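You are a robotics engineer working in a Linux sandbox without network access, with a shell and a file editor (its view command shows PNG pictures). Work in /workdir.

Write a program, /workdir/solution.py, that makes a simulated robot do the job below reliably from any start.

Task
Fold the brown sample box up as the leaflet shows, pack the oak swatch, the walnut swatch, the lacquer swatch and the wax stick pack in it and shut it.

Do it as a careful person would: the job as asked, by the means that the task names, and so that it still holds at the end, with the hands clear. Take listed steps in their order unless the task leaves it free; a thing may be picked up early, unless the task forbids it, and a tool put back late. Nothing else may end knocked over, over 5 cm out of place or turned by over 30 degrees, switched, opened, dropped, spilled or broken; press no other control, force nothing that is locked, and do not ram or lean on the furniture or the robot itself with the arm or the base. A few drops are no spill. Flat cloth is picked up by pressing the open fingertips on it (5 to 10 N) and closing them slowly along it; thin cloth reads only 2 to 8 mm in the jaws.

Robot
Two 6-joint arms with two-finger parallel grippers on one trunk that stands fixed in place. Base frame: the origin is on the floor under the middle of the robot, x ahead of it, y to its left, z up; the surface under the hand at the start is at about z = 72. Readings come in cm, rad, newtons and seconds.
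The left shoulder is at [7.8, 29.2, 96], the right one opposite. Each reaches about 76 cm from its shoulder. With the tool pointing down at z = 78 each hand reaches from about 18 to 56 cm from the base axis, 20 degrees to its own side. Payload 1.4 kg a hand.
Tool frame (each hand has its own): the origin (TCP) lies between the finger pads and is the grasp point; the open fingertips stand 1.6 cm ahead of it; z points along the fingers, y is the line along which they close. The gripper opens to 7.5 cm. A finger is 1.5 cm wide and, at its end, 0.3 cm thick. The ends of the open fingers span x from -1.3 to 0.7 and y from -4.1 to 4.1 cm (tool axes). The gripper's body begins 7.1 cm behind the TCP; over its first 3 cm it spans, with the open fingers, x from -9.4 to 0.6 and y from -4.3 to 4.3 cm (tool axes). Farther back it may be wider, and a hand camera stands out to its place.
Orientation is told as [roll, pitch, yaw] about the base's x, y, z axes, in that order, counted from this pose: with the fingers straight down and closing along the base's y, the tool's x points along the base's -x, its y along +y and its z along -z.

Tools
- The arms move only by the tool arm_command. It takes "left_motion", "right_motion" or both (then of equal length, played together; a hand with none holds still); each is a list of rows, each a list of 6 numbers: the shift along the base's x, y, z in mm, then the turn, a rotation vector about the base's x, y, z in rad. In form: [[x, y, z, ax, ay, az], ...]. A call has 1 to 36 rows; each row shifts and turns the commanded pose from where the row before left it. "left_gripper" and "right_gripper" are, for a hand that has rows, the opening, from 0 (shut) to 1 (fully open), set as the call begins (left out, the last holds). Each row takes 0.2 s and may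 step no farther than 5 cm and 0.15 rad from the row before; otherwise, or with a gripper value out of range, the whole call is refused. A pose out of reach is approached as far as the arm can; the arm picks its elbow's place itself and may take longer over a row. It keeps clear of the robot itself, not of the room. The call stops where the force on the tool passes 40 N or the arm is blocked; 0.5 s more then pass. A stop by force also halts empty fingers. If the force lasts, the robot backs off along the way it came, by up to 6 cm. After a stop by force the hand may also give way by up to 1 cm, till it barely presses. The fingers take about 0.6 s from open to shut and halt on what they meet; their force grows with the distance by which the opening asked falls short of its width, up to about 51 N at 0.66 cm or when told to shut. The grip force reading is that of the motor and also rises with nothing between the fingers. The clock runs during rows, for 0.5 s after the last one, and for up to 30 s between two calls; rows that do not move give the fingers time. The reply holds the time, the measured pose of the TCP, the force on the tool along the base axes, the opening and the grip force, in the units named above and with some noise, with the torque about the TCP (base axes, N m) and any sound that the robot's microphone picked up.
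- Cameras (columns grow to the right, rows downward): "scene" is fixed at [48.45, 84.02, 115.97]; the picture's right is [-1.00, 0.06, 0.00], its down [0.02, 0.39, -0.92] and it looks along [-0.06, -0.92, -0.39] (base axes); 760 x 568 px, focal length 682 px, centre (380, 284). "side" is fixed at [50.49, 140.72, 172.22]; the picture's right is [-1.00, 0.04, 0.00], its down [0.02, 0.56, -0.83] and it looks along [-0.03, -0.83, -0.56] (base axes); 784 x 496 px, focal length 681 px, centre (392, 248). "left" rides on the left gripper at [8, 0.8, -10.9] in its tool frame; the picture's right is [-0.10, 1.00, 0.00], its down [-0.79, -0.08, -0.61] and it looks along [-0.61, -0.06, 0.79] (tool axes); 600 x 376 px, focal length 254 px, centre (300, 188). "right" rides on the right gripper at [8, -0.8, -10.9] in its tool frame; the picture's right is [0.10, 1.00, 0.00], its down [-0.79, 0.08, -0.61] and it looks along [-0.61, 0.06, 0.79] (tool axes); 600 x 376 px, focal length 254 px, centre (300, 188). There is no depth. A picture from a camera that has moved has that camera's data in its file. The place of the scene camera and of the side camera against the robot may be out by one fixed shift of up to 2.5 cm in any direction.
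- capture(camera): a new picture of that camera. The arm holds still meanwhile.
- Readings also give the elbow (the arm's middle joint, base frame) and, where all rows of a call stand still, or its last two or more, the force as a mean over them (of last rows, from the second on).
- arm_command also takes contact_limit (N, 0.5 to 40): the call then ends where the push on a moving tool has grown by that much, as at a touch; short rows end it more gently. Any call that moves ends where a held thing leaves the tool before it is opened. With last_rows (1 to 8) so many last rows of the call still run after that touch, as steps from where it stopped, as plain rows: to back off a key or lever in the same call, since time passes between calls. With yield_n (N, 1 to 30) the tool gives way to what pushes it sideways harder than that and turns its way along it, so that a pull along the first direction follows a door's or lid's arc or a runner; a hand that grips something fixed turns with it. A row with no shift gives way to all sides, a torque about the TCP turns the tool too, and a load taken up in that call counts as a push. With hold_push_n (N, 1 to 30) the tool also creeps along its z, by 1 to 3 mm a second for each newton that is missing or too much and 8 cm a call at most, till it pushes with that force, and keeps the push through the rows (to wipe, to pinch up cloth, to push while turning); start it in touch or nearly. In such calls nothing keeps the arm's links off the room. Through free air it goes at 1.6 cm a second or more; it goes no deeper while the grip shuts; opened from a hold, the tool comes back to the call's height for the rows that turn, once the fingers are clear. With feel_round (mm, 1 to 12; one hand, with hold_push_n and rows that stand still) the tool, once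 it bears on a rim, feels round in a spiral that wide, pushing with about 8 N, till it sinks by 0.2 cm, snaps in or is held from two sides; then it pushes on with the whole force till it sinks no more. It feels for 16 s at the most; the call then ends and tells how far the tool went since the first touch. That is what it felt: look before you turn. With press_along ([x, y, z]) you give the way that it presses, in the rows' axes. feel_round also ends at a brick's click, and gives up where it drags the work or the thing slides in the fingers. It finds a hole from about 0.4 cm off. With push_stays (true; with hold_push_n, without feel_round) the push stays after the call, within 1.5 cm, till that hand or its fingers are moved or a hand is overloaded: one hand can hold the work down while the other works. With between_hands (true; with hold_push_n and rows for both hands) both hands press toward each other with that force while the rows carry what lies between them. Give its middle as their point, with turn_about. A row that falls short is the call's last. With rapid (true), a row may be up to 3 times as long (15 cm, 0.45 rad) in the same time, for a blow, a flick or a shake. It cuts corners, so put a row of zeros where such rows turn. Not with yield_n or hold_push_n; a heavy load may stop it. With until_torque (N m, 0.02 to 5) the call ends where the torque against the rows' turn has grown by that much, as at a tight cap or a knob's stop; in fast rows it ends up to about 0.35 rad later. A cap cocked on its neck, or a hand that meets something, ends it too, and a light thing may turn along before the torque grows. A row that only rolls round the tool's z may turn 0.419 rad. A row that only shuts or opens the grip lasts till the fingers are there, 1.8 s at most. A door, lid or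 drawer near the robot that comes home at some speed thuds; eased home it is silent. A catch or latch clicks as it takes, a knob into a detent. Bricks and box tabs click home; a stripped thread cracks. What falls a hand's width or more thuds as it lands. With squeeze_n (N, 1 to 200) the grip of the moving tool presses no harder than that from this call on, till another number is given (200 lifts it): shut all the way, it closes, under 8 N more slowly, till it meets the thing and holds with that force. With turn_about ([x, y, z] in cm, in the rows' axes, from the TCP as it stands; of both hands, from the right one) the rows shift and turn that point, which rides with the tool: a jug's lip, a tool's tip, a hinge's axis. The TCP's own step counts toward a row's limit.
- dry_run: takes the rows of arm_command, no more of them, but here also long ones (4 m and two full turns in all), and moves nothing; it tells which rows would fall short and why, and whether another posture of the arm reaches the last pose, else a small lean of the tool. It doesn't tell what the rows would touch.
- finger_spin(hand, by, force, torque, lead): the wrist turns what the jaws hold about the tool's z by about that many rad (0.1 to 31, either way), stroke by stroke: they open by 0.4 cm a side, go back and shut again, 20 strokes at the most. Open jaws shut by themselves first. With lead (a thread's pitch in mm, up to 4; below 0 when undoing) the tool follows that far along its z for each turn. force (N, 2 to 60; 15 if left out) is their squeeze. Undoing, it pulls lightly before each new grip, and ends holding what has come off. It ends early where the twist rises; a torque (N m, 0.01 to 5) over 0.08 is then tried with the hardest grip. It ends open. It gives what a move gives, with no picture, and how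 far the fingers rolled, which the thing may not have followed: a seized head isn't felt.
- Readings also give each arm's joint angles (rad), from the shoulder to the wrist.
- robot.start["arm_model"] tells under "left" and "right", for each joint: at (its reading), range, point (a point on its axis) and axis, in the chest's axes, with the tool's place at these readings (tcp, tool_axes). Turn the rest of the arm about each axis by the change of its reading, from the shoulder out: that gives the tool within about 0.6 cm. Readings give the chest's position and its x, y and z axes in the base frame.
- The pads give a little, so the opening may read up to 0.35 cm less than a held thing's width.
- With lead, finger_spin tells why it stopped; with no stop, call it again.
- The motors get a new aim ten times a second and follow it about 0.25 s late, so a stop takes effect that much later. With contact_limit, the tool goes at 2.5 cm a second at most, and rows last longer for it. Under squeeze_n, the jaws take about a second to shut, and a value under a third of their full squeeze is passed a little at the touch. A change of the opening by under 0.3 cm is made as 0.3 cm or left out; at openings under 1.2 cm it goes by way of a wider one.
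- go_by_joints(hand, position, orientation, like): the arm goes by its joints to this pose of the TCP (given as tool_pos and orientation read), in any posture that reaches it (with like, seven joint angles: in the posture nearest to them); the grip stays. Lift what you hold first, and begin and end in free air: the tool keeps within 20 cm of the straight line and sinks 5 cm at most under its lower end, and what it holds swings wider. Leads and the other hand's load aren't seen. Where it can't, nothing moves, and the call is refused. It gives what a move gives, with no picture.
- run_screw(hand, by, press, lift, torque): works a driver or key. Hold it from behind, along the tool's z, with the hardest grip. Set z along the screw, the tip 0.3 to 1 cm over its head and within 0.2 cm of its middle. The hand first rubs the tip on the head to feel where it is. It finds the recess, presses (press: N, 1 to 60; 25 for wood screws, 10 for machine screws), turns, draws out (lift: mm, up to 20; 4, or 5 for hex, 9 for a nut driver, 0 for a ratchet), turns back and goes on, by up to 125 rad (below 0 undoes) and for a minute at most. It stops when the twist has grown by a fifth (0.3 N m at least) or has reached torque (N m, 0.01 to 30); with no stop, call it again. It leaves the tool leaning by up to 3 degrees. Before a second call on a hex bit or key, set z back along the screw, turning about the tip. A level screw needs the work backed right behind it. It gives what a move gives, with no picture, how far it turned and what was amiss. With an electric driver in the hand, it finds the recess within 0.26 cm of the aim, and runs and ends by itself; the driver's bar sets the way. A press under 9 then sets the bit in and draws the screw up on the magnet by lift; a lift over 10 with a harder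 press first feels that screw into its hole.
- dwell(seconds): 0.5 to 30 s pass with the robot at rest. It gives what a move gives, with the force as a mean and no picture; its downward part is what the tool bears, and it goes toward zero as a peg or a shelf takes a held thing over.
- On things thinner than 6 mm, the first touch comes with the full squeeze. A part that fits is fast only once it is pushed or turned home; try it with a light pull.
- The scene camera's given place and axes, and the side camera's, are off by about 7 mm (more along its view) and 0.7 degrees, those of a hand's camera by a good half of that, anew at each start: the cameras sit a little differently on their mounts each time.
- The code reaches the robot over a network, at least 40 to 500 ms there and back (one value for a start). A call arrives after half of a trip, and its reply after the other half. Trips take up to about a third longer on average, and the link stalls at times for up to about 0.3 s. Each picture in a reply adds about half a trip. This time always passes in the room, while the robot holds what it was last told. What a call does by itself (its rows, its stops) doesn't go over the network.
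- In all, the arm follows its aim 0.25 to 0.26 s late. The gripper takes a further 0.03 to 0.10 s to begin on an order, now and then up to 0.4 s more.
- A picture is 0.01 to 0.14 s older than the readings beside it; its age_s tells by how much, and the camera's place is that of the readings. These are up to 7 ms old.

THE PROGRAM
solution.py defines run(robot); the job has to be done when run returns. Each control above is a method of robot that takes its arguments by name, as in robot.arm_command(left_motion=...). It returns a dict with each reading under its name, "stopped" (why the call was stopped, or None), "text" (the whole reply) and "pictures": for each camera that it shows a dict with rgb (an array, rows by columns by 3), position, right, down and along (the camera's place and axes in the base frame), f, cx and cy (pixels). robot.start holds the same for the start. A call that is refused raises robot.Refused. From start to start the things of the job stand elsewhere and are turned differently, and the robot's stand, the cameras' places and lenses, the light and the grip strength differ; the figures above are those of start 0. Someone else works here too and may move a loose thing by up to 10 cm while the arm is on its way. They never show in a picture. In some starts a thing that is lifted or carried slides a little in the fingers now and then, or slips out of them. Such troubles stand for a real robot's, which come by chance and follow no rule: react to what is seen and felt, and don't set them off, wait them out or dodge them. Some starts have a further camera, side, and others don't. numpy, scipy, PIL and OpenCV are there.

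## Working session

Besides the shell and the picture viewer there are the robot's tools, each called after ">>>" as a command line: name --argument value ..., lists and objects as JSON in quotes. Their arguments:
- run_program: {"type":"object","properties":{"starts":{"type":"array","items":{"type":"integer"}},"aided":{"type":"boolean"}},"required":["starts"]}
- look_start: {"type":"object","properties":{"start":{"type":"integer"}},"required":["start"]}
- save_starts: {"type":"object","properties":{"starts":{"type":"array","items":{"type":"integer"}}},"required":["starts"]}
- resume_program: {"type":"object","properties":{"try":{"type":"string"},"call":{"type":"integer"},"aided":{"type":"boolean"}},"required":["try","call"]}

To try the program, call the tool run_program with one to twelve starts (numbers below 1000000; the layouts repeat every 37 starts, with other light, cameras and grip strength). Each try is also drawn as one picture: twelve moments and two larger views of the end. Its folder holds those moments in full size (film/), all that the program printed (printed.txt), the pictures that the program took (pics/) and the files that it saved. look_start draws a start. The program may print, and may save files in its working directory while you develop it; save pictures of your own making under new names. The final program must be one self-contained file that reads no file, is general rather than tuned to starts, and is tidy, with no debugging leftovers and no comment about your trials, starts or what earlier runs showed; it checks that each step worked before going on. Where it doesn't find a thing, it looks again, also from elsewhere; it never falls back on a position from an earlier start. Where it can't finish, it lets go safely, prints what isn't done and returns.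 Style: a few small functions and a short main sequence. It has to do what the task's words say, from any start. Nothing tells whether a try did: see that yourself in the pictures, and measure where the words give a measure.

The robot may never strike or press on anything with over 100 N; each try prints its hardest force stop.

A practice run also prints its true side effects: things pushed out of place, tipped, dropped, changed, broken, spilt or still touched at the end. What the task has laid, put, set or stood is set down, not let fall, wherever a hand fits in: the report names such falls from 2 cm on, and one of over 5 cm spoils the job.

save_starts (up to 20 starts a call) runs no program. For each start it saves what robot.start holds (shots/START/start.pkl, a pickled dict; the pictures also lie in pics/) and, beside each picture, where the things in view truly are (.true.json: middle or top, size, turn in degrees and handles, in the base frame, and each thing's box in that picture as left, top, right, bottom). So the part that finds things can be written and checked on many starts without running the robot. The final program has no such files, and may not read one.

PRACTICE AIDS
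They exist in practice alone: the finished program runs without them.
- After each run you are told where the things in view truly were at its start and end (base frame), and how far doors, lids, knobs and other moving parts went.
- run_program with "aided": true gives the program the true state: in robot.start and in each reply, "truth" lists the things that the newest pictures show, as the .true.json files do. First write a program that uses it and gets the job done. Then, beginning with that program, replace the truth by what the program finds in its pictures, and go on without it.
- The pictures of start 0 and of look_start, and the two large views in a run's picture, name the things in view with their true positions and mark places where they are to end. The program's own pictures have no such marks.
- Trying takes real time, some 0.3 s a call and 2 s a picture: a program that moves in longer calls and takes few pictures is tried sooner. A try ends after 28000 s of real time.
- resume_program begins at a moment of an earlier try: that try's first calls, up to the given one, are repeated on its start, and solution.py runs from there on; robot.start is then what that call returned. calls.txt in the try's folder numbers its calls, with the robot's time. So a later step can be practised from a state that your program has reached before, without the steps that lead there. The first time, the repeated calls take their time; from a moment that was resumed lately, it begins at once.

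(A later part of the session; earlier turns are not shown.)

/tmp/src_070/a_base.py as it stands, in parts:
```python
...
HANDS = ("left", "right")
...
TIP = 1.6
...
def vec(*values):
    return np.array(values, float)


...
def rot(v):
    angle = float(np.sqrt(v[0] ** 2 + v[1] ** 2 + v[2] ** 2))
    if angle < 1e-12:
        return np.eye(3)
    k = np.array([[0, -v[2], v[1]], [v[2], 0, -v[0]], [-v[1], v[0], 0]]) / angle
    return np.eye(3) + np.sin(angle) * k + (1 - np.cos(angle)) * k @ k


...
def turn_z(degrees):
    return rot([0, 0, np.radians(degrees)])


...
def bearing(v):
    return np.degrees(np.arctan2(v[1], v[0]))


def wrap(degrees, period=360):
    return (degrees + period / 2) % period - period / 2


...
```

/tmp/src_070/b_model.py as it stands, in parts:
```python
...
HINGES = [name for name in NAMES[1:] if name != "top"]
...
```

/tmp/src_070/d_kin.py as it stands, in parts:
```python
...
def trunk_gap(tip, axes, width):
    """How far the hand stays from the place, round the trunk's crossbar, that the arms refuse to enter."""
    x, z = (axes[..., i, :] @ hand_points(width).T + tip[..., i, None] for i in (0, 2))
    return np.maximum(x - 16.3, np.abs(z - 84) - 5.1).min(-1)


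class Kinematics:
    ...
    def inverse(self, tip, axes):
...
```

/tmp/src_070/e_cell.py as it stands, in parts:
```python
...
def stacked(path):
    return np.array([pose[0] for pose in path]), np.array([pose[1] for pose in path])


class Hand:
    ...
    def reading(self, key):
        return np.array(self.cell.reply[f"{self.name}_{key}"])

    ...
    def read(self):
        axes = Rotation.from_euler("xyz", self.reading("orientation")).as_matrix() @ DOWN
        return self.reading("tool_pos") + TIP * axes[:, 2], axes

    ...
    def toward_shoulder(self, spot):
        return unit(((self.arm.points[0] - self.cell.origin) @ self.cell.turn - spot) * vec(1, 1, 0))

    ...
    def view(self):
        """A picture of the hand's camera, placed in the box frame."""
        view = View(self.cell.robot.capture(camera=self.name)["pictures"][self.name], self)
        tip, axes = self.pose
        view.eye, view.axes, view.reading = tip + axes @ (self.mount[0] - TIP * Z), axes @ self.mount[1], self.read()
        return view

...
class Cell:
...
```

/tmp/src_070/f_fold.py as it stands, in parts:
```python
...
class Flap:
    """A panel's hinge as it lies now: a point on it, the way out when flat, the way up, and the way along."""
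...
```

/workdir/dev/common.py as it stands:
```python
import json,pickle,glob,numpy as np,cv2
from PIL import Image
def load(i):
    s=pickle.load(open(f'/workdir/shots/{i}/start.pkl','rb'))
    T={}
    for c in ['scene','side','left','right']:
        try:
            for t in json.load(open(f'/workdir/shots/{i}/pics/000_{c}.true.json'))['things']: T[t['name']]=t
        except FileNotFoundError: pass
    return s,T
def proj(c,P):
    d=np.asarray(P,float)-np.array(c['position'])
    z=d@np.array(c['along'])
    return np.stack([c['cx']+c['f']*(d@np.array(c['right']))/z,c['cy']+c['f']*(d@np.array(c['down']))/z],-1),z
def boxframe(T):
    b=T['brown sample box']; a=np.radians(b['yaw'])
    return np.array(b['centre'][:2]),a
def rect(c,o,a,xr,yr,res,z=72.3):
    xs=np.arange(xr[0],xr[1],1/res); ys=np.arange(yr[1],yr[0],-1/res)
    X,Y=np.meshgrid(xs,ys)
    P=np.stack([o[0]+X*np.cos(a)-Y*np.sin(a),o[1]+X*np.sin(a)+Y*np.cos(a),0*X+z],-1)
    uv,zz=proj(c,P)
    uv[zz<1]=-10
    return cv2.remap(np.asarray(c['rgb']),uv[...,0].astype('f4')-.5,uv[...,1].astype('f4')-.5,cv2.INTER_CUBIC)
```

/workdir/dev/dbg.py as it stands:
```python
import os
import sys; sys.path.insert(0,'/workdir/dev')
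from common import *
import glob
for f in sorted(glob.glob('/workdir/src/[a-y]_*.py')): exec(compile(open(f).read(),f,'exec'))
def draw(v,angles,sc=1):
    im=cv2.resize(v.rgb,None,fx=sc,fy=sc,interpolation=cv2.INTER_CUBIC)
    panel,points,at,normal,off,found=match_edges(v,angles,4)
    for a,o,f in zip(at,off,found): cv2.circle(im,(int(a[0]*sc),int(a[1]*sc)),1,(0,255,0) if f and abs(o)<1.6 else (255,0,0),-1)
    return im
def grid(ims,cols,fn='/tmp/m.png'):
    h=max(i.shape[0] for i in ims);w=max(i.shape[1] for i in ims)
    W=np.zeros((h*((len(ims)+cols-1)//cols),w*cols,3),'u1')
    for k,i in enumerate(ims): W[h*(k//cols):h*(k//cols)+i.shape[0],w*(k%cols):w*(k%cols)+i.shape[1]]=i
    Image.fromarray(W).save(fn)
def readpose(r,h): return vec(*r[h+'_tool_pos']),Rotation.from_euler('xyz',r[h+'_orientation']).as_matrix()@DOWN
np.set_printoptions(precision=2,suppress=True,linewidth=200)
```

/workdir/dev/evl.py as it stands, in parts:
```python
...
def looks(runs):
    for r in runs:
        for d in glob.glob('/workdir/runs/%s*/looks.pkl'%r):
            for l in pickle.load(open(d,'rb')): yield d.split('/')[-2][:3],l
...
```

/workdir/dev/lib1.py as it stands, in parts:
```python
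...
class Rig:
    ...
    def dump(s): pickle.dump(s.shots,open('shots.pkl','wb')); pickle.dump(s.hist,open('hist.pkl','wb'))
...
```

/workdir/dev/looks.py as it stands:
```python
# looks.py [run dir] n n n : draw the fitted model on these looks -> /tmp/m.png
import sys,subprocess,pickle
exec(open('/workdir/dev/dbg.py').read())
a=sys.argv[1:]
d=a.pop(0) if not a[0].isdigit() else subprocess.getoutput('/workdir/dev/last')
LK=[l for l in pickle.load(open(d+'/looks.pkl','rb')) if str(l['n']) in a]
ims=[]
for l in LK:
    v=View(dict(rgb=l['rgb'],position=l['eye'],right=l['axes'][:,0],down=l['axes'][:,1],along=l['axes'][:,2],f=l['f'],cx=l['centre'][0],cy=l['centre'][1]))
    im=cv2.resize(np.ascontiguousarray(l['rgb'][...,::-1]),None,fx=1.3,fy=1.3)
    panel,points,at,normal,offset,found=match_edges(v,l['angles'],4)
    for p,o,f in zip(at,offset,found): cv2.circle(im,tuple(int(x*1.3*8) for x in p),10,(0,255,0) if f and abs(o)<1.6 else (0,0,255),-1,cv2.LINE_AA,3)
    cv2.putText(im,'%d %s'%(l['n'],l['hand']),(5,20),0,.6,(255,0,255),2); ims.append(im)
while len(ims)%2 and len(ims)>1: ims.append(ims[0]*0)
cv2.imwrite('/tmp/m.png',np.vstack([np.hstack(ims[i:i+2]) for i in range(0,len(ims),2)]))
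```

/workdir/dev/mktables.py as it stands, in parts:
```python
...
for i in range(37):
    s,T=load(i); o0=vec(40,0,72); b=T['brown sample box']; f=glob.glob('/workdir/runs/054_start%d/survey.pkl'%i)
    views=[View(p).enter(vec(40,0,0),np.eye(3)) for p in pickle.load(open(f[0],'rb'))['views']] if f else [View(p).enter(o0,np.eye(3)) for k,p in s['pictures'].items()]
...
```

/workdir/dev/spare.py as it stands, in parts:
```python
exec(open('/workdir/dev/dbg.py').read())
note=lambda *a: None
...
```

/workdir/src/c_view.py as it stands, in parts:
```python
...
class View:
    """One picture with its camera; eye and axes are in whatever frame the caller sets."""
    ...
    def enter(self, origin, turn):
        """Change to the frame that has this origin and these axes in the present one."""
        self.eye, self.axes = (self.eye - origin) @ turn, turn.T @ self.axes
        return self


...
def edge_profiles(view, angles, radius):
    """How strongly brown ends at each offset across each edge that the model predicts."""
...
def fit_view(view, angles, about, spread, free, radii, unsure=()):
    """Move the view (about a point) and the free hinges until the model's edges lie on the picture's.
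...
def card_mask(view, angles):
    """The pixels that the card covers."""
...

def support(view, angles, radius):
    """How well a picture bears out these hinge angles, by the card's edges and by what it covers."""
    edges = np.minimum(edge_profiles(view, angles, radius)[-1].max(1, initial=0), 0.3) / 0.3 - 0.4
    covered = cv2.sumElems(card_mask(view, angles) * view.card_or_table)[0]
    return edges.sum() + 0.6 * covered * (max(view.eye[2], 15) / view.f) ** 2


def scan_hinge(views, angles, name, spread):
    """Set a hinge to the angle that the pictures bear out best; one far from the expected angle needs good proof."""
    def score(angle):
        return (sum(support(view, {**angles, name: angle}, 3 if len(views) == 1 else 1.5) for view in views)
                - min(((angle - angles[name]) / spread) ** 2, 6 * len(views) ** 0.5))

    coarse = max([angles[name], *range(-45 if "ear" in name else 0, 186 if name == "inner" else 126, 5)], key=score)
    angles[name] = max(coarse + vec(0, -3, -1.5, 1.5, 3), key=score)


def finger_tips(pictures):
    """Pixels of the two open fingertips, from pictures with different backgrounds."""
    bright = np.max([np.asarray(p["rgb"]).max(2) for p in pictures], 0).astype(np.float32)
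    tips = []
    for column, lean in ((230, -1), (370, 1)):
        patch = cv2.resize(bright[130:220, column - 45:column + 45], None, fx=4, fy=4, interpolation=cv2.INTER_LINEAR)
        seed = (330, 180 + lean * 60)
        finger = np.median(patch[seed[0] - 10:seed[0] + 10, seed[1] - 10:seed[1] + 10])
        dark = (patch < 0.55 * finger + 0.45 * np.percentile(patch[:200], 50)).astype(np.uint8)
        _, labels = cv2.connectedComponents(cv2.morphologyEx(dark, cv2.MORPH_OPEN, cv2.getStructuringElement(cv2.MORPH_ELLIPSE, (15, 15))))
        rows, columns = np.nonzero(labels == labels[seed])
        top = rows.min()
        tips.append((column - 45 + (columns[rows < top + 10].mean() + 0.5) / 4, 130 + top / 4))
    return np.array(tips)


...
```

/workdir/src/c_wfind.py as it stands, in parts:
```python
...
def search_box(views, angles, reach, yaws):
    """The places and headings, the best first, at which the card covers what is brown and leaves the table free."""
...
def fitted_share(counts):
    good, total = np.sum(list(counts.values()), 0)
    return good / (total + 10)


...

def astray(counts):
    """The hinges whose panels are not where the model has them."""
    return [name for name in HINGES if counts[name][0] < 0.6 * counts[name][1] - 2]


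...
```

View /tmp/m.png

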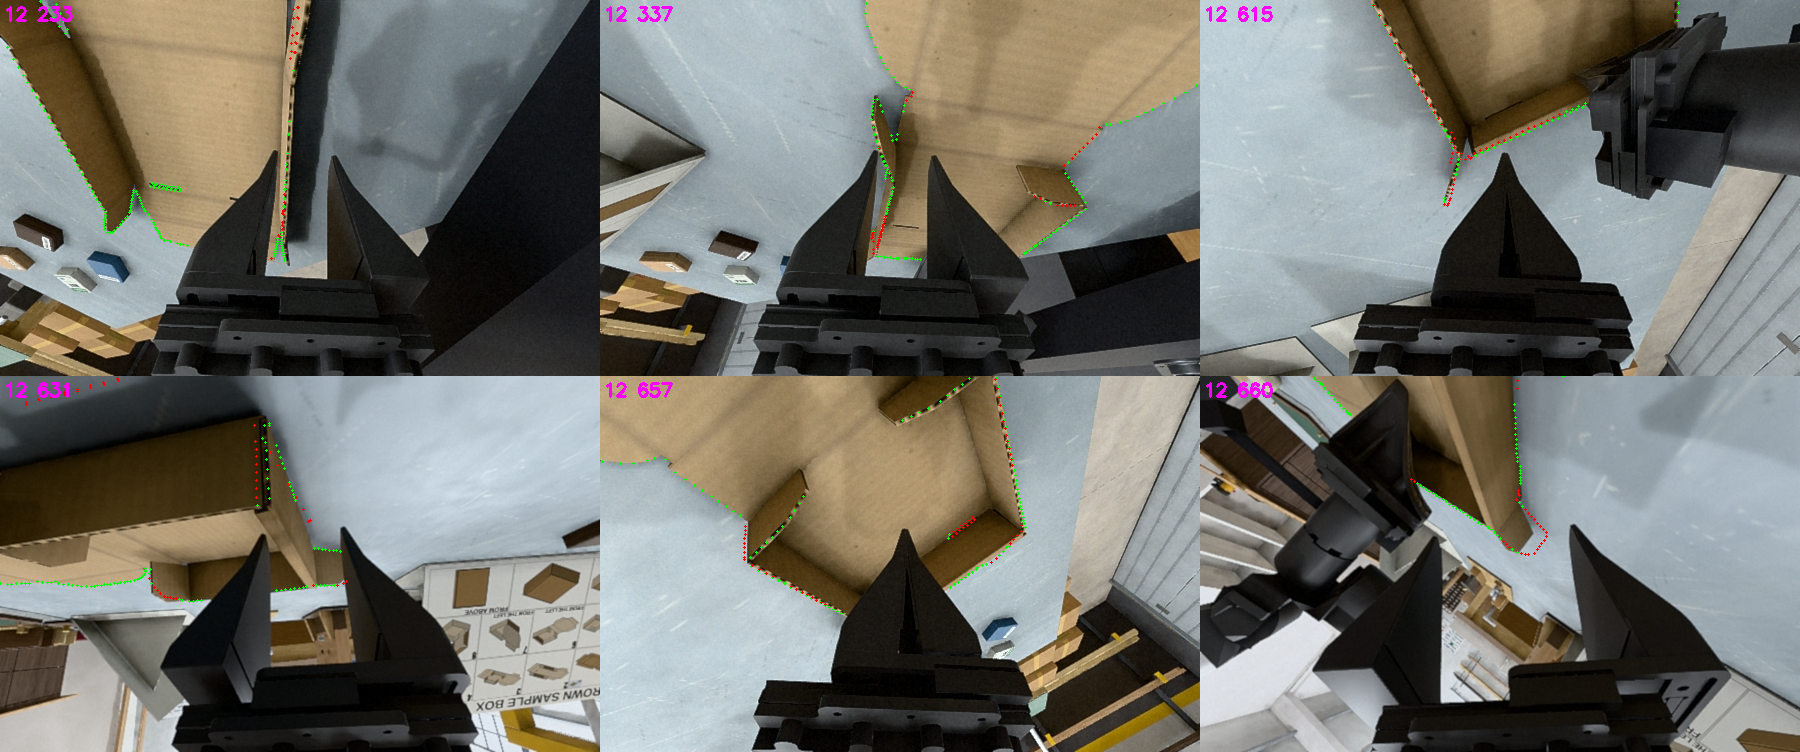

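```bash
cd /workdir; python3 dev/looks.py runs/070_start22 92 551 618 682; python3 -c "
import cv2; im=cv2.imread('/tmp/m.png'); cv2.imwrite('/tmp/m.png',cv2.resize(im,None,fx=.8,fy=.8,interpolation=cv2.INTER_AREA))"; W=150 dev/part 070_start22 520 553 | grep -v route; W=150 dev/part 070_start22 70 110 | grep -v route
```

```text
  held 526 r tip [5.1,1.9,0.1] w 3.57 g 3 F [-1,0,16] sideR=138 boxerr [-0.4,0.4] 0.4
look 531 r 0.81 off [0.1,-0.8,0.1] [-4.5,2.7,2.8] boxerr [-0.5,0.5] 0.6 sideR 84/83
--- press sideR right 155.93 2 1
look 533 r 0.83 off [0.1,-0.8,0.1] [-4.5,2.6,2.8] boxerr [-0.5,0.4] 0.6 sideR 83/83
  held 546 r tip [4.4,1.8,0.0] w 3.65 g 3 F [-1,0,17] sideR=137 boxerr [-1.2,0.4] 0.6
look 551 r 0.54 off [0.1,-0.8,0.1] [-4.5,2.6,2.8] boxerr [-2.9,0.5] -0.4 sideR 92/83
!!! FAILED 551 fold_flap sideR (2, -2, 5, -5) 86 92 the box is not where it should be
--- arrange plan_roll (40, -13) -150
--- steer sideL right 11 3 0 -1 to (40, -13) -150 room 8.7
look 71 r 0.73 off [0.1,-0.7,-0.6] [-5.2,3.8,2.5] boxerr [0.2,-0.1] 0.1 sideL 88/90
  around 74 r tip [-8.8,2.9,3.3] w 3.0 g 0 F [1,1,1] sideL=90 boxerr [0.2,-0.1] 0.1
  gripped 75 r tip [-8.8,2.9,3.3] w 0.19 g 59 F [0,0,2] sideL=89 boxerr [0.2,-0.2] 0.1
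  steered 77 r tip [-8.8,3.0,3.5] w 0.19 g 60 F [1,0,0] sideL=89 boxerr [0.2,0.0] 1.3
look 80 r 0.74 off [0.0,-0.6,-0.7] [-5.5,3.5,2.5] boxerr [0.4,0.0] 0.8
--- roll sideR 129.73 right 5 0 -1
look 82 r 0.68 off [0.1,-0.1,-1.6] [-4.1,4.6,1.4] boxerr [-0.4,-0.4] -1.2 sideR 24/21
  around 85 r tip [10.5,5.0,1.0] w 3.0 g 0 F [1,0,0] sideR=21 boxerr [-0.7,-0.4] -1.2
  gripped 86 r tip [9.4,5.5,2.1] w 0.23 g 59 F [0,-1,7] sideR=48 boxerr [-1.9,-0.4] -0.2
  rolled 87 r tip [6.0,5.3,1.5] w 0.23 g 60 F [1,-1,1] sideR=120 boxerr [-0.5,0.1] 2.8 tilt 5
  held 88 r tip [6.0,5.3,1.5] w 0.23 g 59 F [1,0,0] sideR=121 boxerr [-0.5,0.1] 2.8 tilt 5
look 92 r 0.67 off [0.0,-0.2,-0.6] [-3.4,3.8,1.5] boxerr [1.3,-0.5] 1.8 sideR 63/71
--- press sideR right 155.93 2 1
look 94 r 0.73 off [0.5,-0.4,-0.2] [-4.1,1.5,1.1] boxerr [0.7,0.5] 1.2 sideR 67/71
  held 106 r tip [6.8,1.8,-0.5] w 2.62 g 0 F [2,0,16] sideR=131 boxerr [0.8,0.4] 1.2
```

View /tmp/m.png

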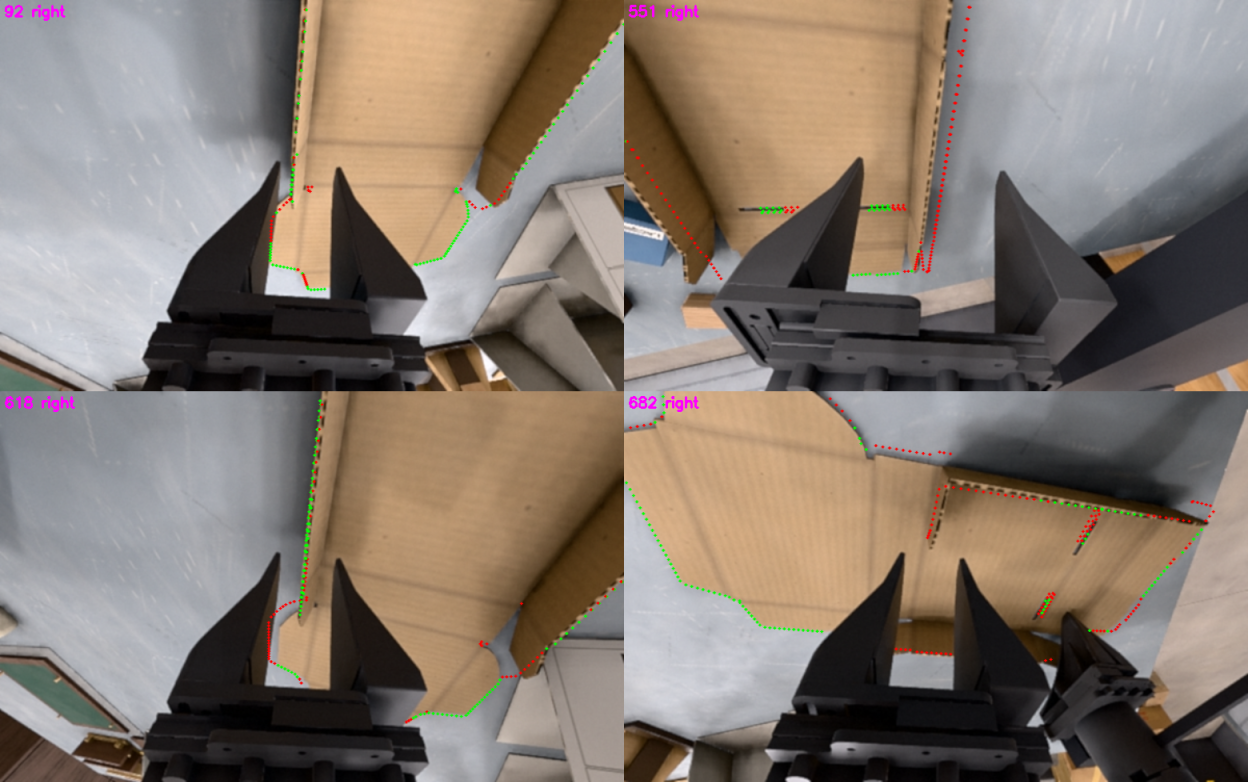

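```bash
cd /workdir; python3 - <<'E'
s=open('src/c_view.py').read()
old=s[s.index('def support'):s.index('def finger_tips')]
new='''def support(view, angles, radius):
    """How well a picture bears out these hinge angles, by the card's edges and by what it covers."""
    edges = np.minimum(edge_profiles(view, angles, radius)[-1].max(1, initial=0), 0.3) / 0.3 - 0.3
    covered = cv2.sumElems(card_mask(view, angles) * view.card_or_table)[0]
    return edges.sum() + 0.6 * covered * (max(view.eye[2], 15) / view.f) ** 2


def surprise(change, doubt):
    return 3 * np.log1p((change / doubt) ** 2)


def scan_hinge(views, angles, name, doubt):
    """Set a hinge to the angle that the pictures bear out best; one far from the expected angle needs good proof."""
    def score(angle):
        return sum(support(view, {**angles, name: angle}, 3 if len(views) == 1 else 1.5) for view in views) - surprise(angle - angles[name], doubt)

    low, high = -45 if "ear" in name else -3, 183 if name == "inner" else 122
    tried = [angles[name] + step for step in range(-180, 181, 5) if abs(step) <= 15 + 3 * doubt and (low < angles[name] + step < high or not step)]
    angles[name] = max(max(tried, key=score) + vec(0, -3, -1.5, 1.5, 3), key=score)


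'''
s=s.replace(old,new)
open('src/c_view.py','w').write(s)
s=open('src/c_wfind.py').read()
old=s[s.index('def astray'):]
s=s.replace(old,'''def fit_hinges(view, angles, tip, spread, doubts, vague):
    """Fit a view without the vague hinges, then seek those that it shows, then fit all together."""
    counts = fit_view(view, angles, tip, spread, {}, (24, 16, 10, 6, 4), vague)
    for name in vague:
        good, total = counts[name]
        if doubts[name] > 5 or good < 0.7 * total - 2:
            scan_hinge([view], angles, name, doubts[name])
    return fit_view(view, angles, tip, spread / 2, {name: min(doubts[name], 6) for name in doubts}, (8, 6, 4, 3))


def fit_close(view, angles, tip, slid, doubts):
    """Fit a hand camera's view and the hinges in doubt to the box, in up to three ways.

    Returns the best fit's view and angles, and how many of each panel's edge points it found.
    """
    spread, fits = vec(0.5 + slid, 0.5 + slid, 0.5, 2, 2, 3 + 2 * slid), []
    for least, reach in ((5, 0), (0, 0), (0, 6)):
        moved, found = copy(view), dict(angles)
        if reach:
            spot, yaw = search_box([view], angles, reach, range(-12, 13, 4))[0]
            moved.enter(spot, turn_z(yaw))
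        counts = fit_hinges(moved, found, tip, spread, doubts, [name for name in HINGES if doubts.get(name, 0) > least])
        cost = surprise(np.linalg.norm(moved.eye - view.eye), 0.7 + slid) + sum(surprise(found[name] - angles[name], doubts[name]) for name in doubts)
        fits.append((support(moved, found, 1) - cost, moved, found, counts))
        if fitted_share(counts) > 0.8:
            break
    return max(fits, key=lambda fit: fit[0])[1:]


''')
open('src/c_wfind.py','w').write(s)
E
cat > dev/evl3.py <<'E'
# replay the looks of a run with the present fit
import sys,time,pickle
ARGS=sys.argv[1:]
exec(open('/workdir/dev/dbg.py').read())
def mkview(l):
    A,eye,axes=l['before']
    return View(dict(rgb=l['rgb'],position=eye,right=axes[:,0],down=axes[:,1],along=axes[:,2],f=l['f'],cx=l['centre'][0],cy=l['centre'][1]))
bad=[];shs=[];t=time.time();errs={};healed=0
for d in sum([sorted(glob.glob('/workdir/runs/'+a+'*')) for a in ARGS[1:]],[]):
    LK=pickle.load(open(d+'/looks.pkl','rb')); known={}; cur={}
    for l in LK[::int(os.environ.get('EVERY',1))]:
        A=dict(l['before'][0]); T=l['truth']
        D={k:3 for k in HINGES if abs(A[k])>8}
        if T.get('inner',0)>176 and T['front']>85:
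            A.update(front=90,inner=180,sideL=90,sideR=90,fearR=90,fearL=90 if T['fearL']>60 else T['fearL'])
            D={k:v for k,v in D.items() if k not in ('front','inner','sideL','sideR','fearL','fearR')}
            l['unsure']={k:v for k,v in l['unsure'].items() if k not in('front','inner')}
        for k in HINGES:
            if 'ear' in k and A['side'+k[-1]]>60 and A[k]<30:
                if k in known: A[k]=known[k]; D[k]=3
                else: D[k]=12
        D.update({k:max(v,D.get(k,0)) for k,v in l['unsure'].items()})
        B=dict(A); v,A,counts=fit_close(mkview(l),A,l['tip'],l['slid'],D); sh=fitted_share(counts); shs.append(sh)
        if sh>.55: known.update({k:A[k] for k in D if 'ear' in k and counts[k][0]>=max(8,.6*counts[k][1])})
        ch={k:(round(B[k]),round(A[k]),round(T.get(k,-99))) for k in D if k in l['unsure'] or abs(A[k]-B[k])>1}
        for k,x in ch.items():
            if k in T: errs.setdefault(k[:4],[]).append(x[1]-x[2])
        w={k:x for k,x in ch.items() if abs(x[1]-x[2])>7 and (x[2]>-99 or abs(x[1]-x[0])>12)}
        if w or sh<.6:
            print(d[-2:],l['n'],l['hand'][0],'%.2f'%sh,*['%s%s %d>%d/%d(%d/%d)'%('*'*(k in l['unsure']),k,*x,*counts[k]) for k,x in w.items()]); bad.append(draw(v,A)); cv2.putText(bad[-1],'%s %d'%(d[-2:],l['n']),(3,20),0,.6,(255,0,255),2)
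print(*['%s %.1f'%(k,np.percentile(np.abs(e),80)) for k,e in sorted(errs.items())],'share',np.percentile(shs,[3,15,50]),len(shs),len(bad),time.time()-t)
pickle.dump(bad,open('/tmp/bad%s.pkl'%ARGS[0],'wb'))
E
export OMP_NUM_THREADS=1 OPENBLAS_NUM_THREADS=1; (python3 dev/evl3.py a 070_start12 070_start6 > /tmp/a.txt & python3 dev/evl3.py b 070_start22 070_start29 > /tmp/b.txt; wait); cat /tmp/a.txt /tmp/b.txt
```

```text
12 231 r 0.84 sideR 86>83/73(29/29)
12 233 r 0.82 *sideR 86>81/73(18/30)
12 242 r 0.87 sideR 83>80/69(29/29)
12 262 r 0.81 sideR 83>81/69(1/8)
12 272 r 0.80 *bearR -10>1/118(8/9)
12 279 r 0.87 *bearR 1>-2/71(3/11)
12 380 r 0.85 sideL 90>85/77(21/21)
12 395 r 0.87 sideL 90>85/77(21/21)
12 472 r 0.89 sideL 90>86/78(11/13)
12 484 r 0.89 sideL 90>86/78(11/13)
12 494 r 0.90 sideL 90>86/78(12/14)
12 505 r 0.90 sideL 90>86/78(14/16)
12 517 r 0.88 sideL 90>87/78(12/14)
12 530 l 0.91 sideL 90>86/78(28/29)
12 645 r 0.66 fearL -26>-30/-46(10/25)
12 655 r 0.74 fearL -26>-28/-70(0/28)
t6 92 r 0.70 fearR 0>2/-14(1/3)
t6 238 r 0.32 *sideL 87>48/129(20/30) fearR 0>2/-12(0/0)
t6 691 r 0.55
bear 1.0 fear 3.0 fron 4.8 inne 3.0 side 3.0 share [0.64 0.77 0.85] 177 19 70.90403866767883
22 92 r 0.79 *sideR 77>62/71(10/15)
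22 669 r 0.71 sideR 101>97/83(0/0)
29 62 r 0.74 bearR 0>-22/-31(9/15)
29 501 r 0.52
29 561 r 0.65 *inner 175>175/156(0/0)
back 1.0 bear 2.0 fear 3.0 fron 3.6 inne 3.0 lid 2.0 side 2.0 tuck 1.0 wing 2.0 share [0.68 0.75 0.81] 201 5 95.42034387588501
```

```bash
cd /workdir; python3 - <<'E'
exec(open('/workdir/dev/dbg.py').read())
import pickle
a=pickle.load(open('/tmp/bada.pkl','rb')); b=pickle.load(open('/tmp/badb.pkl','rb')); grid([a[-2],a[-1],b[0],b[3]],2)
E
W=150 dev/part 070_start6 222 240 | grep -v route; W=150 dev/part 070_start6 335 365
```

```text
look 223 r 0.83 off [0.2,-0.1,-0.2] [0.6,-0.7,0.8] boxerr [-0.1,0.2] -0.1 sideL 25/23
--- roll sideL 146.94 right 2 -42 -1
look 225 r 0.83 off [0.5,-0.3,-0.4] [-0.4,0.4,0.9] boxerr [0.0,0.8] 0.1 sideL 28/23
  around 231 r tip [-11.1,1.8,1.1] w 2.99 g 0 F [-2,1,2] sideL=18 boxerr [0.4,0.9] 1.1
  gripped 232 r tip [-10.5,2.1,2.9] w 0.21 g 56 F [2,-2,9] sideL=54 boxerr [0.8,1.1] 0.1
  rolled 233 r tip [-5.9,2.2,1.8] w 0.26 g 57 F [2,-1,10] sideL=143 boxerr [-0.2,1.1] 1.1
  held 234 r tip [-5.9,2.2,1.6] w 0.18 g 57 F [1,0,9] sideL=146 boxerr [-0.2,1.1] 1.1
TXT 235 right hand out of reach, approached as far as the arm can: row 2 (row 2: joint 4 at its end (1 is at the shoulder); short by 1.1 cm and 0.052 
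TXT 237 right hand out of reach, approached as far as the arm can: row 2 (row 2: joint 4 at its end (1 is at the shoulder); short by 2.0 cm and 0.0 ra
look 238 r 0.32 off [0.5,-0.3,-0.4] [-0.4,0.4,0.9] boxerr [-0.1,1.0] 1.1 sideL 87/129
!!! FAILED 238 fold_flap sideL (2, -2, 5, -5) 86 92 the box is not where it should be
TXT 240 right hand out of reach, approached as far as the arm can: row 2 (row 2: joint 4 at its end (1 is at the shoulder); short by 2.1 cm and 0.0 ra
  around 336 r tip [-8.7,10.6,2.6] w 3.02 g 0 F [0,1,0] bearL=-11 boxerr [0.2,-0.7] -1.2
  gripped 337 r tip [-8.3,10.7,2.6] w 0.21 g 58 F [0,0,1] bearL=4 boxerr [0.1,-0.7] -1.2
  rolled 339 r tip [-6.8,3.6,2.7] w 0.21 g 57 F [1,0,1] sideL=89 bearL=150 boxerr [0.1,-0.7] -1.2
  held 340 r tip [-6.9,3.6,2.7] w 0.21 g 57 F [1,1,3] sideL=89 bearL=150 boxerr [0.1,-0.7] -1.2
look 344 r 0.79 off [0.4,-0.5,-0.2] [0.0,0.3,1.5] boxerr [-0.1,-0.6] -1.3 bearL 88/88
--- roll fearL 143.75 left 0.0 75 -1 [5.0,10.0,0.3] 12 0 -85
look 349 r 0.83 off [0.4,-0.7,-0.1] [-0.0,-0.2,1.4] boxerr [-0.2,-0.3] -1.5
STOP 350 stopped in row 6 (right hand): the force on the tool passed its limit at 40 N (the readings are from after the stop); the commanded pose is n
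!!! FAILED 350 fold_ear fearL stopped in row 6 (right hand): the force on the tool passed its limit at 40 N (the readings are from after the stop); th
located 361 5 [34.03,-10.45] -175.8 boxerr [-1.2,-0.4] -1.2 sideR=88 sideL=86 fearL=-5
items wal [46.3,16.4] lac [50.0,12.2] wax [68.0,2.5]
--- roll fearL 150.0 left 0.0 75 -1 [5.0,10.0,0.3] 12 0 -85
look 364 r 0.79 off [-0.1,-0.7,-0.1] [0.2,-0.7,1.6] boxerr [-0.5,-0.4] -1.0
  holding 365 r tip [5.9,10.4,-0.2] w 0.0 g 43 F [-1,1,19]  boxerr [-0.5,-0.4] -1.0
```

View /tmp/m.png

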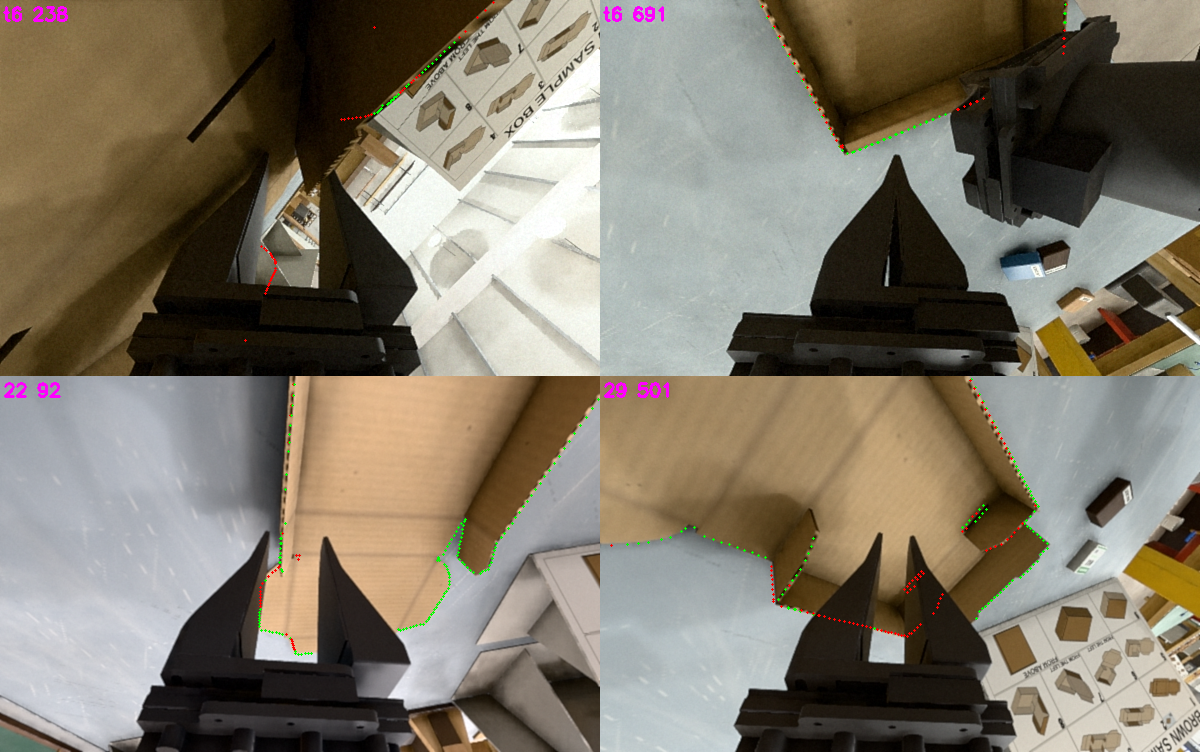

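```bash
cd /workdir; dev/pinches 070 | grep -e inner -e wingL -e sideL | cut -c1-150
cat > dev/oor.py <<'E'
import sys,pickle
exec(open('/workdir/dev/dbg.py').read())
ok=[]
for d in sorted(glob.glob('/workdir/runs/'+sys.argv[1]+'*')):
    C=pickle.load(open(d+'/cps.pkl','rb'))
    for n,name,kw,r in pickle.load(open(d+'/hist.pkl','rb')):
        if name!='arm_command': continue
        st=pickle.loads(C[n-1])
        for h in HANDS:
            if h+'_motion' not in kw: continue
            arm=Kinematics.__new__(Kinematics); vars(arm).update(st['hands'][h]['arm']); tip,axes=st['hands'][h]['command']; P=[]
            for row in np.array(kw[h+'_motion']):
                t=rot(row[3:])@axes; tip,axes=tip+row[:3]/10+TIP*(t[:,2]-axes[:,2]),t; P.append((tip,axes))
            T,A=stacked(P); J=arm.inverse(T,A); lim=np.minimum(J-arm.limits[:,0],arm.limits[:,1]-J); tg=trunk_gap(T,A,round(r[h+'_gripper_width'],1))
            m=re.search(h+r' hand out of reach.*?row (\d+): (.*)',r['text'])
            if m: k=int(m[1])-1; print(d[-2:],n,h[0],'row %d/%d'%(k+1,len(P)),'spare %.3f j%d prev %.3f trunk %.1f'%(lim[k].min(),lim[k].argmin()+1,lim[max(k-1,0)].min(),tg[k]),m[2][:34],re.findall(r'short by.*?rad',m[2]))
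            elif not r.get('stopped'): ok.append((lim.min(),tg.min()))
print(np.sort(np.array(ok),0)[:12].T)
E
python3 dev/oor.py 070
```

```text
0 sideL r 2 1 0/0 z -0.1 s46 x[-10.3,1.8,-0.1] w6.31 F[0,-1,31]  STOP F r47 x[-10.1,2.1,1.0] w5.74 F[0,0,1] 8 => 11/8
0 sideL r 2 1 9/8 z -0.1 s58 x[-10.9,1.7,-0.2] w5.38 F[-1,-1,29] 8 r59 x[-7.0,1.6,-0.1] w1.36 F[2,-2,16] 8 => 19/7
0 sideL r 2 -1 6/7 z 0.0 s81 x[-10.0,2.1,-0.1] w6.61 F[1,-1,30] 7 r82 x[-5.9,2.2,-0.3] w0.0 F[-4,0,7] 18 => 20/18
10 sideL r 2 1 -0/0 z -0.2 s30 x[-10.2,1.6,-0.5] w6.43 F[1,0,29]  STOP blk r31 x[-8.2,1.9,1.4] w0.0 F[0,0,-1] 6 => 8/6
10 sideL r 2 1 7/6 z -0.1 s40 x[-10.7,1.5,-0.5] w5.54 F[0,-1,29] 6 STOP blk r41 x[-10.6,1.9,2.8] w3.19 F[-1,-1,1] 16 => 18/16
10 inner r 4.7 -1 1/1 z -0.3 s377 x[4.6,-14.0,5.9] w0.0 F[1,-1,0]  r378 x[4.6,-14.0,5.9] w0.0 F[0,0,0]  => 
10 inner l 4.7 1 2/1 z -0.2 s412 x[5.1,-14.7,-0.7] w6.72 F[-3,2,28]  r413 x[5.2,-13.7,0.3] w4.37 F[1,-2,24] 42 => 19/19
10 inner r 4.7 -1 19/19 z -0.3 s427 x[5.1,-15.1,-0.6] w4.73 F[-1,0,29] 29 r428 x[5.1,-12.6,0.4] w0.24 F[0,-5,9] 124 => 26/58
10 wingL r 1.5 1 1/0 z -0.1 s547 x[-8.9,20.8,-0.2] w6.36 F[0,0,27]  r548 x[-5.3,20.7,0.4] w0.0 F[-4,0,8] 17 => 18/17
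10 wingL r 1.5 1 16/17 z -0.0 s558 x[-8.9,20.8,-0.1] w6.12 F[2,0,26] 17 r559 x[-7.2,20.6,1.6] w3.24 F[-3,1,14] 60 => 31/34
12 sideL l -2 -1 -1/0 z -0.1 s16 x[-10.1,-2.0,-0.3] w6.58 F[0,-1,30]  r17 x[-9.4,-1.9,1.5] w5.1 F[-2,0,27] 50 => 24/23
12 inner r 4.7 1 -2/0 z -0.5 s468 x[4.9,-14.9,-0.7] w6.19 F[-1,0,28]  r469 x[4.8,-11.8,0.1] w0.7 F[0,-4,10]  => -7/0
12 inner r 4.7 1 -7/0 z -0.7 s480 x[4.8,-14.7,-0.7] w6.5 F[-1,-1,26]  r481 x[4.8,-12.4,0.5] w2.39 F[-2,-3,8]  => -9/0
12 inner r 4.7 1 -8/0 z -0.7 s489 x[4.8,-14.4,-0.8] w6.73 F[-1,-2,27]  r490 x[4.9,-12.2,0.6] w3.59 F[1,-6,11] 3 => -7/3
12 inner r 4.7 1 -6/3 z -0.6 s501 x[4.9,-14.6,-0.7] w6.58 F[-1,2,27] 3 r502 x[4.9,-11.4,-0.1] w1.17 F[-1,-3,10] 6 => 3/6
12 inner r 4.7 1 2/6 z -0.4 s512 x[4.8,-15.0,-0.5] w6.42 F[-1,1,27] 6 r513 x[4.8,-13.3,1.3] w4.42 F[1,-5,13] 47 => 18/20
22 sideL r 2 1 -2/0 z -0.1 s18 x[-10.3,1.8,-0.8] w6.08 F[-1,0,24]  r19 x[-8.4,1.5,1.6] w2.89 F[-1,0,15] 10 => 13/10
22 sideL r 2 1 11/10 z -0.0 s30 x[-10.5,1.8,-0.7] w5.97 F[0,0,26] 10 STOP blk r31 x[-10.2,1.7,3.3] w3.65 F[2,-1,0] 21 => 22/21
29 sideL r 2 -1 -2/0 z 0.1 s87 x[-10.2,2.0,-0.4] w6.42 F[0,1,30]  r88 x[-8.7,2.0,0.9] w3.78 F[-3,1,20] 19 => 21/19
29 inner r 4.7 -1 0/0 z -0.2 s409 x[5.0,-12.9,5.7] w0.0 F[0,1,1]  r410 x[5.0,-12.9,5.7] w0.0 F[0,-1,-1]  => 2/0
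29 inner l 4.7 1 0/0 z -0.2 s433 x[4.9,-14.6,-0.5] w6.5 F[-1,1,27]  r434 x[4.9,-12.1,0.2] w2.08 F[1,-2,22] 7 => 10/7
29 inner r 4.7 1 15/7 z -0.2 s443 x[5.6,-14.8,6.0] w0.0 F[0,1,1] 7 r444 x[5.6,-14.8,6.0] w0.0 F[0,0,0] 7 => 19/7
29 inner r 4.7 1 7/7 z -0.0 s479 x[4.5,-14.7,-0.2] w6.32 F[0,1,28] 7 r480 x[4.6,-13.3,1.8] w3.88 F[1,-5,14] 43 => 19/18
29 wingL r 1.5 1 -0/0 z -0.0 s600 x[-9.1,20.8,-0.2] w6.2 F[1,0,29]  r601 x[-6.7,20.6,1.1] w2.12 F[1,-1,19] 22 => 22/22
6 sideL r 2 -1 -0/0 z -0.2 s218 x[-10.3,1.9,-0.5] w6.92 F[0,0,30]  r219 x[-8.4,2.1,0.5] w3.07 F[-1,1,17] 23 => 25/23
6 inner r 4.7 -1 -0/0 z -0.6 s429 x[5.2,-14.6,-0.7] w6.21 F[1,1,28]  r430 x[5.5,-11.7,0.1] w1.95 F[-1,-3,8]  => 5/0
6 inner r 4.7 1 4/0 z -0.5 s442 x[4.4,-15.1,-0.5] w6.32 F[2,4,27]  r443 x[4.3,-11.5,-0.0] w1.38 F[0,-3,14]  => 7/1
6 inner r 4.7 1 5/1 z -0.5 s455 x[4.4,-15.0,-0.6] w6.42 F[1,0,27]  r456 x[4.3,-11.8,0.3] w2.86 F[-1,-3,10] 2 => 8/2
6 inner r 4.7 1 6/2 z -0.5 s466 x[4.7,-15.2,-0.6] w6.5 F[1,2,28] 2 r467 x[4.4,-11.8,0.1] w2.42 F[-2,-4,14] 5 => 11/5
6 inner r 4.7 1 9/5 z -0.4 s476 x[4.6,-15.1,-0.5] w6.32 F[0,-1,27] 5 r477 x[4.5,-12.4,0.4] w3.67 F[-1,-4,11] 8 => 13/7
6 inner r 4.7 1 6/6 z -0.3 s501 x[4.6,-15.1,-0.4] w6.66 F[0,2,25] 6 r502 x[4.4,-13.1,1.0] w4.71 F[-2,-6,14] 41 => 17/14
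10 379 r row 1/3 spare -0.043 j4 prev -0.043 trunk 18.0 joint 4 at its end (1 is at the sh ['short by 0.8 cm and 0.035 rad']
10 380 r row 2/4 spare -0.079 j4 prev -0.066 trunk 18.1 joint 4 at its end (1 is at the sh ['short by 1.1 cm and 0.0 rad']
10 381 r row 1/4 spare -0.058 j4 prev -0.058 trunk 18.8 joint 4 at its end (1 is at the sh ['short by 1.0 cm and 0.0 rad']
12 269 r row 14/17 spare 0.909 j4 prev 0.905 trunk 10.5 the arm would meet the other arm;  ['short by 0.2 cm and 0.052 rad']
12 271 r row 1/4 spare 0.946 j4 prev 0.946 trunk 9.3 the arm would meet the other arm;  ['short by 1.7 cm and 0.017 rad']
12 632 l row 1/3 spare 1.170 j5 prev 1.170 trunk -1.7 the arm would meet the robot's bod ['short by 1.3 cm and 0.017 rad']
12 633 l row 1/4 spare 1.171 j5 prev 1.171 trunk -1.8 the arm would meet the robot's bod ['short by 0.8 cm and 0.0 rad']
22 66 r row 2/2 spare 0.563 j3 prev 0.544 trunk 0.9 the arm would meet the robot's bod ['short by 1.3 cm and 0.017 rad']
t6 235 r row 2/14 spare -0.045 j4 prev -0.012 trunk 10.3 joint 4 at its end (1 is at the sh ['short by 1.1 cm and 0.052 rad']
t6 237 r row 2/4 spare -0.119 j4 prev -0.062 trunk 8.6 joint 4 at its end (1 is at the sh ['short by 2.0 cm and 0.0 rad']
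t6 240 r row 2/4 spare -0.122 j4 prev -0.060 trunk 8.5 joint 4 at its end (1 is at the sh ['short by 2.1 cm and 0.0 rad']
[[-0.06 -0.03 -0.03 -0.02 -0.02  0.02  0.02  0.02  0.02  0.02  0.03  0.03]
 [-1.37 -1.2  -0.62 -0.61 -0.45 -0.06  0.14  0.26  0.29  0.29  0.29  0.35]]
```

```bash
cd /workdir; cat > dev/pinch2.py <<'E'
import sys,pickle
exec(open('/workdir/dev/dbg.py').read())
def cellat(C,n):
    st=pickle.loads(C[n]); cell=Cell.__new__(Cell); vars(cell).update(st['cell']); cell.reply=st['reply']; cell.truth=st['truth']
    for h in HANDS:
        hand=Hand.__new__(Hand); vars(hand).update(st['hands'][h]); arm=Kinematics.__new__(Kinematics); vars(arm).update(hand.arm); hand.arm=arm; hand.cell=cell; setattr(cell,h,hand)
    return cell
if __name__=='__main__':
  rows=[]
  for d in sorted(glob.glob('/workdir/runs/'+sys.argv[1]+'*')):
    C=pickle.load(open(d+'/cps.pkl','rb')); L=open(d+'/log.txt').read()
    for m in re.finditer(r'--- pinch (\w+) (\w+) (\S+) (\S+)\n(?:(?!---).*\n)*?  shut (\d+).*\n(?:(?!---).*\n)*?  rolled (\d+) (.*)\n',L):
        name,h,n=m[1],m[2],int(m[5]); o=''; 
        for k in (n-1,n):
            c=cellat(C,k); hand=getattr(c,h); f=Flap(c.angles,name); tip,ax=hand.pose
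            lean=np.degrees(np.arcsin(ax[:,2]@f.out)); tq=hand.reading('wrist_torque')@c.turn@np.cross(f.out,Z)
            o+=' lean %.1f tq %.2f w %.1f'%(lean,tq,hand.width)
        a=re.search(r'\w+=(\d+)',m[7]); sh=hand.toward_shoulder(tip)
        if tip[2]<2: rows.append('%s %s %s%2s sh %4.0f now %2.0f'%(d[-2:],name,h[0],m[4],wrap(bearing(sh)-bearing(-f.out)),c.truth.get(name,{}).get('now',-1))+o+' z %.1f g %.0f -> %s'%(tip[2],hand.reading('grasp_force'),a[1] if a else 0))
  print(*sorted(rows,key=lambda r:r[3:10]),sep='\n')
E
python3 dev/pinch2.py 070
```

```text
10 inner l 1 sh  -85 now  0 lean -1.6 tq -1.02 w 7.5 lean -1.8 tq -0.96 w 6.7 z -0.7 g 18 -> 42
29 inner l 1 sh  -82 now  0 lean -1.9 tq -1.09 w 7.5 lean -2.1 tq -0.94 w 6.5 z -0.5 g 19 -> 7
10 inner r-1 sh   -5 now 25 lean -2.9 tq 1.05 w 7.4 lean -1.5 tq -0.83 w 4.7 z -0.6 g 8 -> 124
12 inner r 1 sh  -15 now  0 lean -2.1 tq 0.98 w 7.4 lean -1.6 tq -0.56 w 6.2 z -0.7 g 17 -> 0
12 inner r 1 sh  -15 now -0 lean -2.4 tq -0.10 w 7.5 lean -2.7 tq -0.79 w 6.5 z -0.7 g 16 -> 0
12 inner r 1 sh  -16 now -1 lean -2.6 tq -0.24 w 7.4 lean -2.6 tq -1.03 w 6.7 z -0.8 g 16 -> 3
12 inner r 1 sh  -17 now -1 lean -2.7 tq -0.92 w 7.5 lean -2.9 tq -0.87 w 6.6 z -0.7 g 17 -> 6
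12 inner r 1 sh  -18 now -0 lean -2.0 tq 0.92 w 7.4 lean -1.8 tq -0.54 w 6.4 z -0.5 g 17 -> 47
29 inner r 1 sh   -8 now  7 lean -2.7 tq 0.91 w 7.4 lean -2.8 tq -0.67 w 6.3 z -0.2 g 19 -> 43
t6 inner r-1 sh  -21 now -0 lean -2.0 tq 0.27 w 7.4 lean -2.3 tq -0.68 w 6.2 z -0.7 g 17 -> 0
t6 inner r 1 sh  -23 now -0 lean -2.7 tq 0.87 w 7.4 lean -2.2 tq -0.40 w 6.3 z -0.5 g 15 -> 0
t6 inner r 1 sh  -24 now -1 lean -2.5 tq 0.94 w 7.4 lean -2.2 tq -0.66 w 6.4 z -0.6 g 13 -> 2
t6 inner r 1 sh  -24 now -1 lean -2.4 tq 0.90 w 7.4 lean -2.1 tq -0.43 w 6.5 z -0.6 g 16 -> 5
t6 inner r 1 sh  -25 now  0 lean -3.0 tq 0.94 w 7.4 lean -2.0 tq -0.94 w 6.3 z -0.5 g 16 -> 8
t6 inner r 1 sh  -28 now  0 lean -2.4 tq 0.88 w 7.4 lean -2.2 tq -0.62 w 6.7 z -0.4 g 17 -> 41
12 sideL l-1 sh  -66 now  0 lean -1.9 tq -0.70 w 7.5 lean -2.2 tq -1.01 w 6.6 z -0.3 g 17 -> 50
t0 sideL r 1 sh   -3 now  0 lean -2.7 tq 1.12 w 7.4 lean -2.7 tq -1.02 w 6.3 z -0.1 g 17 -> 8
t0 sideL r 1 sh   -3 now  8 lean -4.2 tq 1.02 w 7.4 lean -3.1 tq -0.82 w 5.4 z -0.2 g 20 -> 8
t0 sideL r-1 sh   -7 now  7 lean -1.7 tq -1.25 w 7.5 lean -2.0 tq -1.00 w 6.6 z -0.1 g 20 -> 18
10 sideL r 1 sh  -22 now  0 lean -2.2 tq 0.13 w 7.4 lean -2.5 tq -0.95 w 6.4 z -0.5 g 20 -> 6
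10 sideL r 1 sh  -22 now  6 lean -3.9 tq 0.96 w 7.4 lean -2.7 tq -0.68 w 5.5 z -0.5 g 18 -> 16
22 sideL r 1 sh    2 now  0 lean -2.7 tq 0.80 w 7.5 lean -2.6 tq -0.83 w 6.1 z -0.8 g 18 -> 10
22 sideL r 1 sh    1 now 10 lean -2.8 tq 0.84 w 7.5 lean -2.5 tq -0.69 w 6.0 z -0.7 g 17 -> 21
29 sideL r-1 sh  -50 now  0 lean -1.9 tq -0.49 w 7.5 lean -2.2 tq -0.99 w 6.4 z -0.4 g 20 -> 19
t6 sideL r-1 sh  -40 now  0 lean -2.1 tq -0.03 w 7.4 lean -2.1 tq -1.03 w 6.9 z -0.5 g 17 -> 23
12 sideR l-1 sh   86 now  0 lean -1.4 tq -0.53 w 7.5 lean -1.7 tq -0.78 w 6.5 z -0.2 g 17 -> 38
10 sideR r-1 sh  136 now  1 lean -4.3 tq 0.83 w 7.4 lean -2.1 tq -0.37 w 5.2 z -0.3 g 17 -> 43
22 sideR r-1 sh  169 now  1 lean -4.3 tq 0.30 w 7.4 lean -1.4 tq -0.49 w 5.0 z -0.6 g 15 -> 43
29 sideR r-1 sh  103 now  0 lean -1.5 tq -0.68 w 7.4 lean -1.8 tq -0.84 w 6.6 z -0.4 g 18 -> 40
t6 sideR r-1 sh  117 now -0 lean -1.2 tq -0.74 w 7.5 lean -1.6 tq -0.66 w 6.2 z -0.6 g 17 -> 48
10 tuck r 1 sh   63 now  2 lean -1.4 tq -0.99 w 7.5 lean -1.8 tq -0.98 w 6.3 z -0.2 g 19 -> 51
29 tuck r 1 sh   62 now  1 lean -1.7 tq -0.57 w 7.4 lean -2.0 tq -0.84 w 6.6 z -0.3 g 20 -> 55
10 wingL r 1 sh    0 now  0 lean -1.5 tq -0.62 w 7.4 lean -1.8 tq -0.94 w 6.4 z -0.2 g 20 -> 17
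10 wingL r 1 sh    1 now 17 lean -1.5 tq -1.03 w 7.5 lean -1.9 tq -0.78 w 6.1 z -0.1 g 19 -> 60
29 wingL r 1 sh   -6 now  0 lean -2.2 tq 0.99 w 7.4 lean -2.2 tq -0.54 w 6.2 z -0.2 g 18 -> 22
10 wingR r 1 sh  159 now  1 lean -3.0 tq 0.57 w 7.4 lean -1.3 tq -0.66 w 5.5 z -0.3 g 18 -> 45
29 wingR r 1 sh  160 now  1 lean -1.3 tq 0.78 w 7.4 lean -0.4 tq -0.54 w 5.6 z -0.5 g 20 -> 46
```

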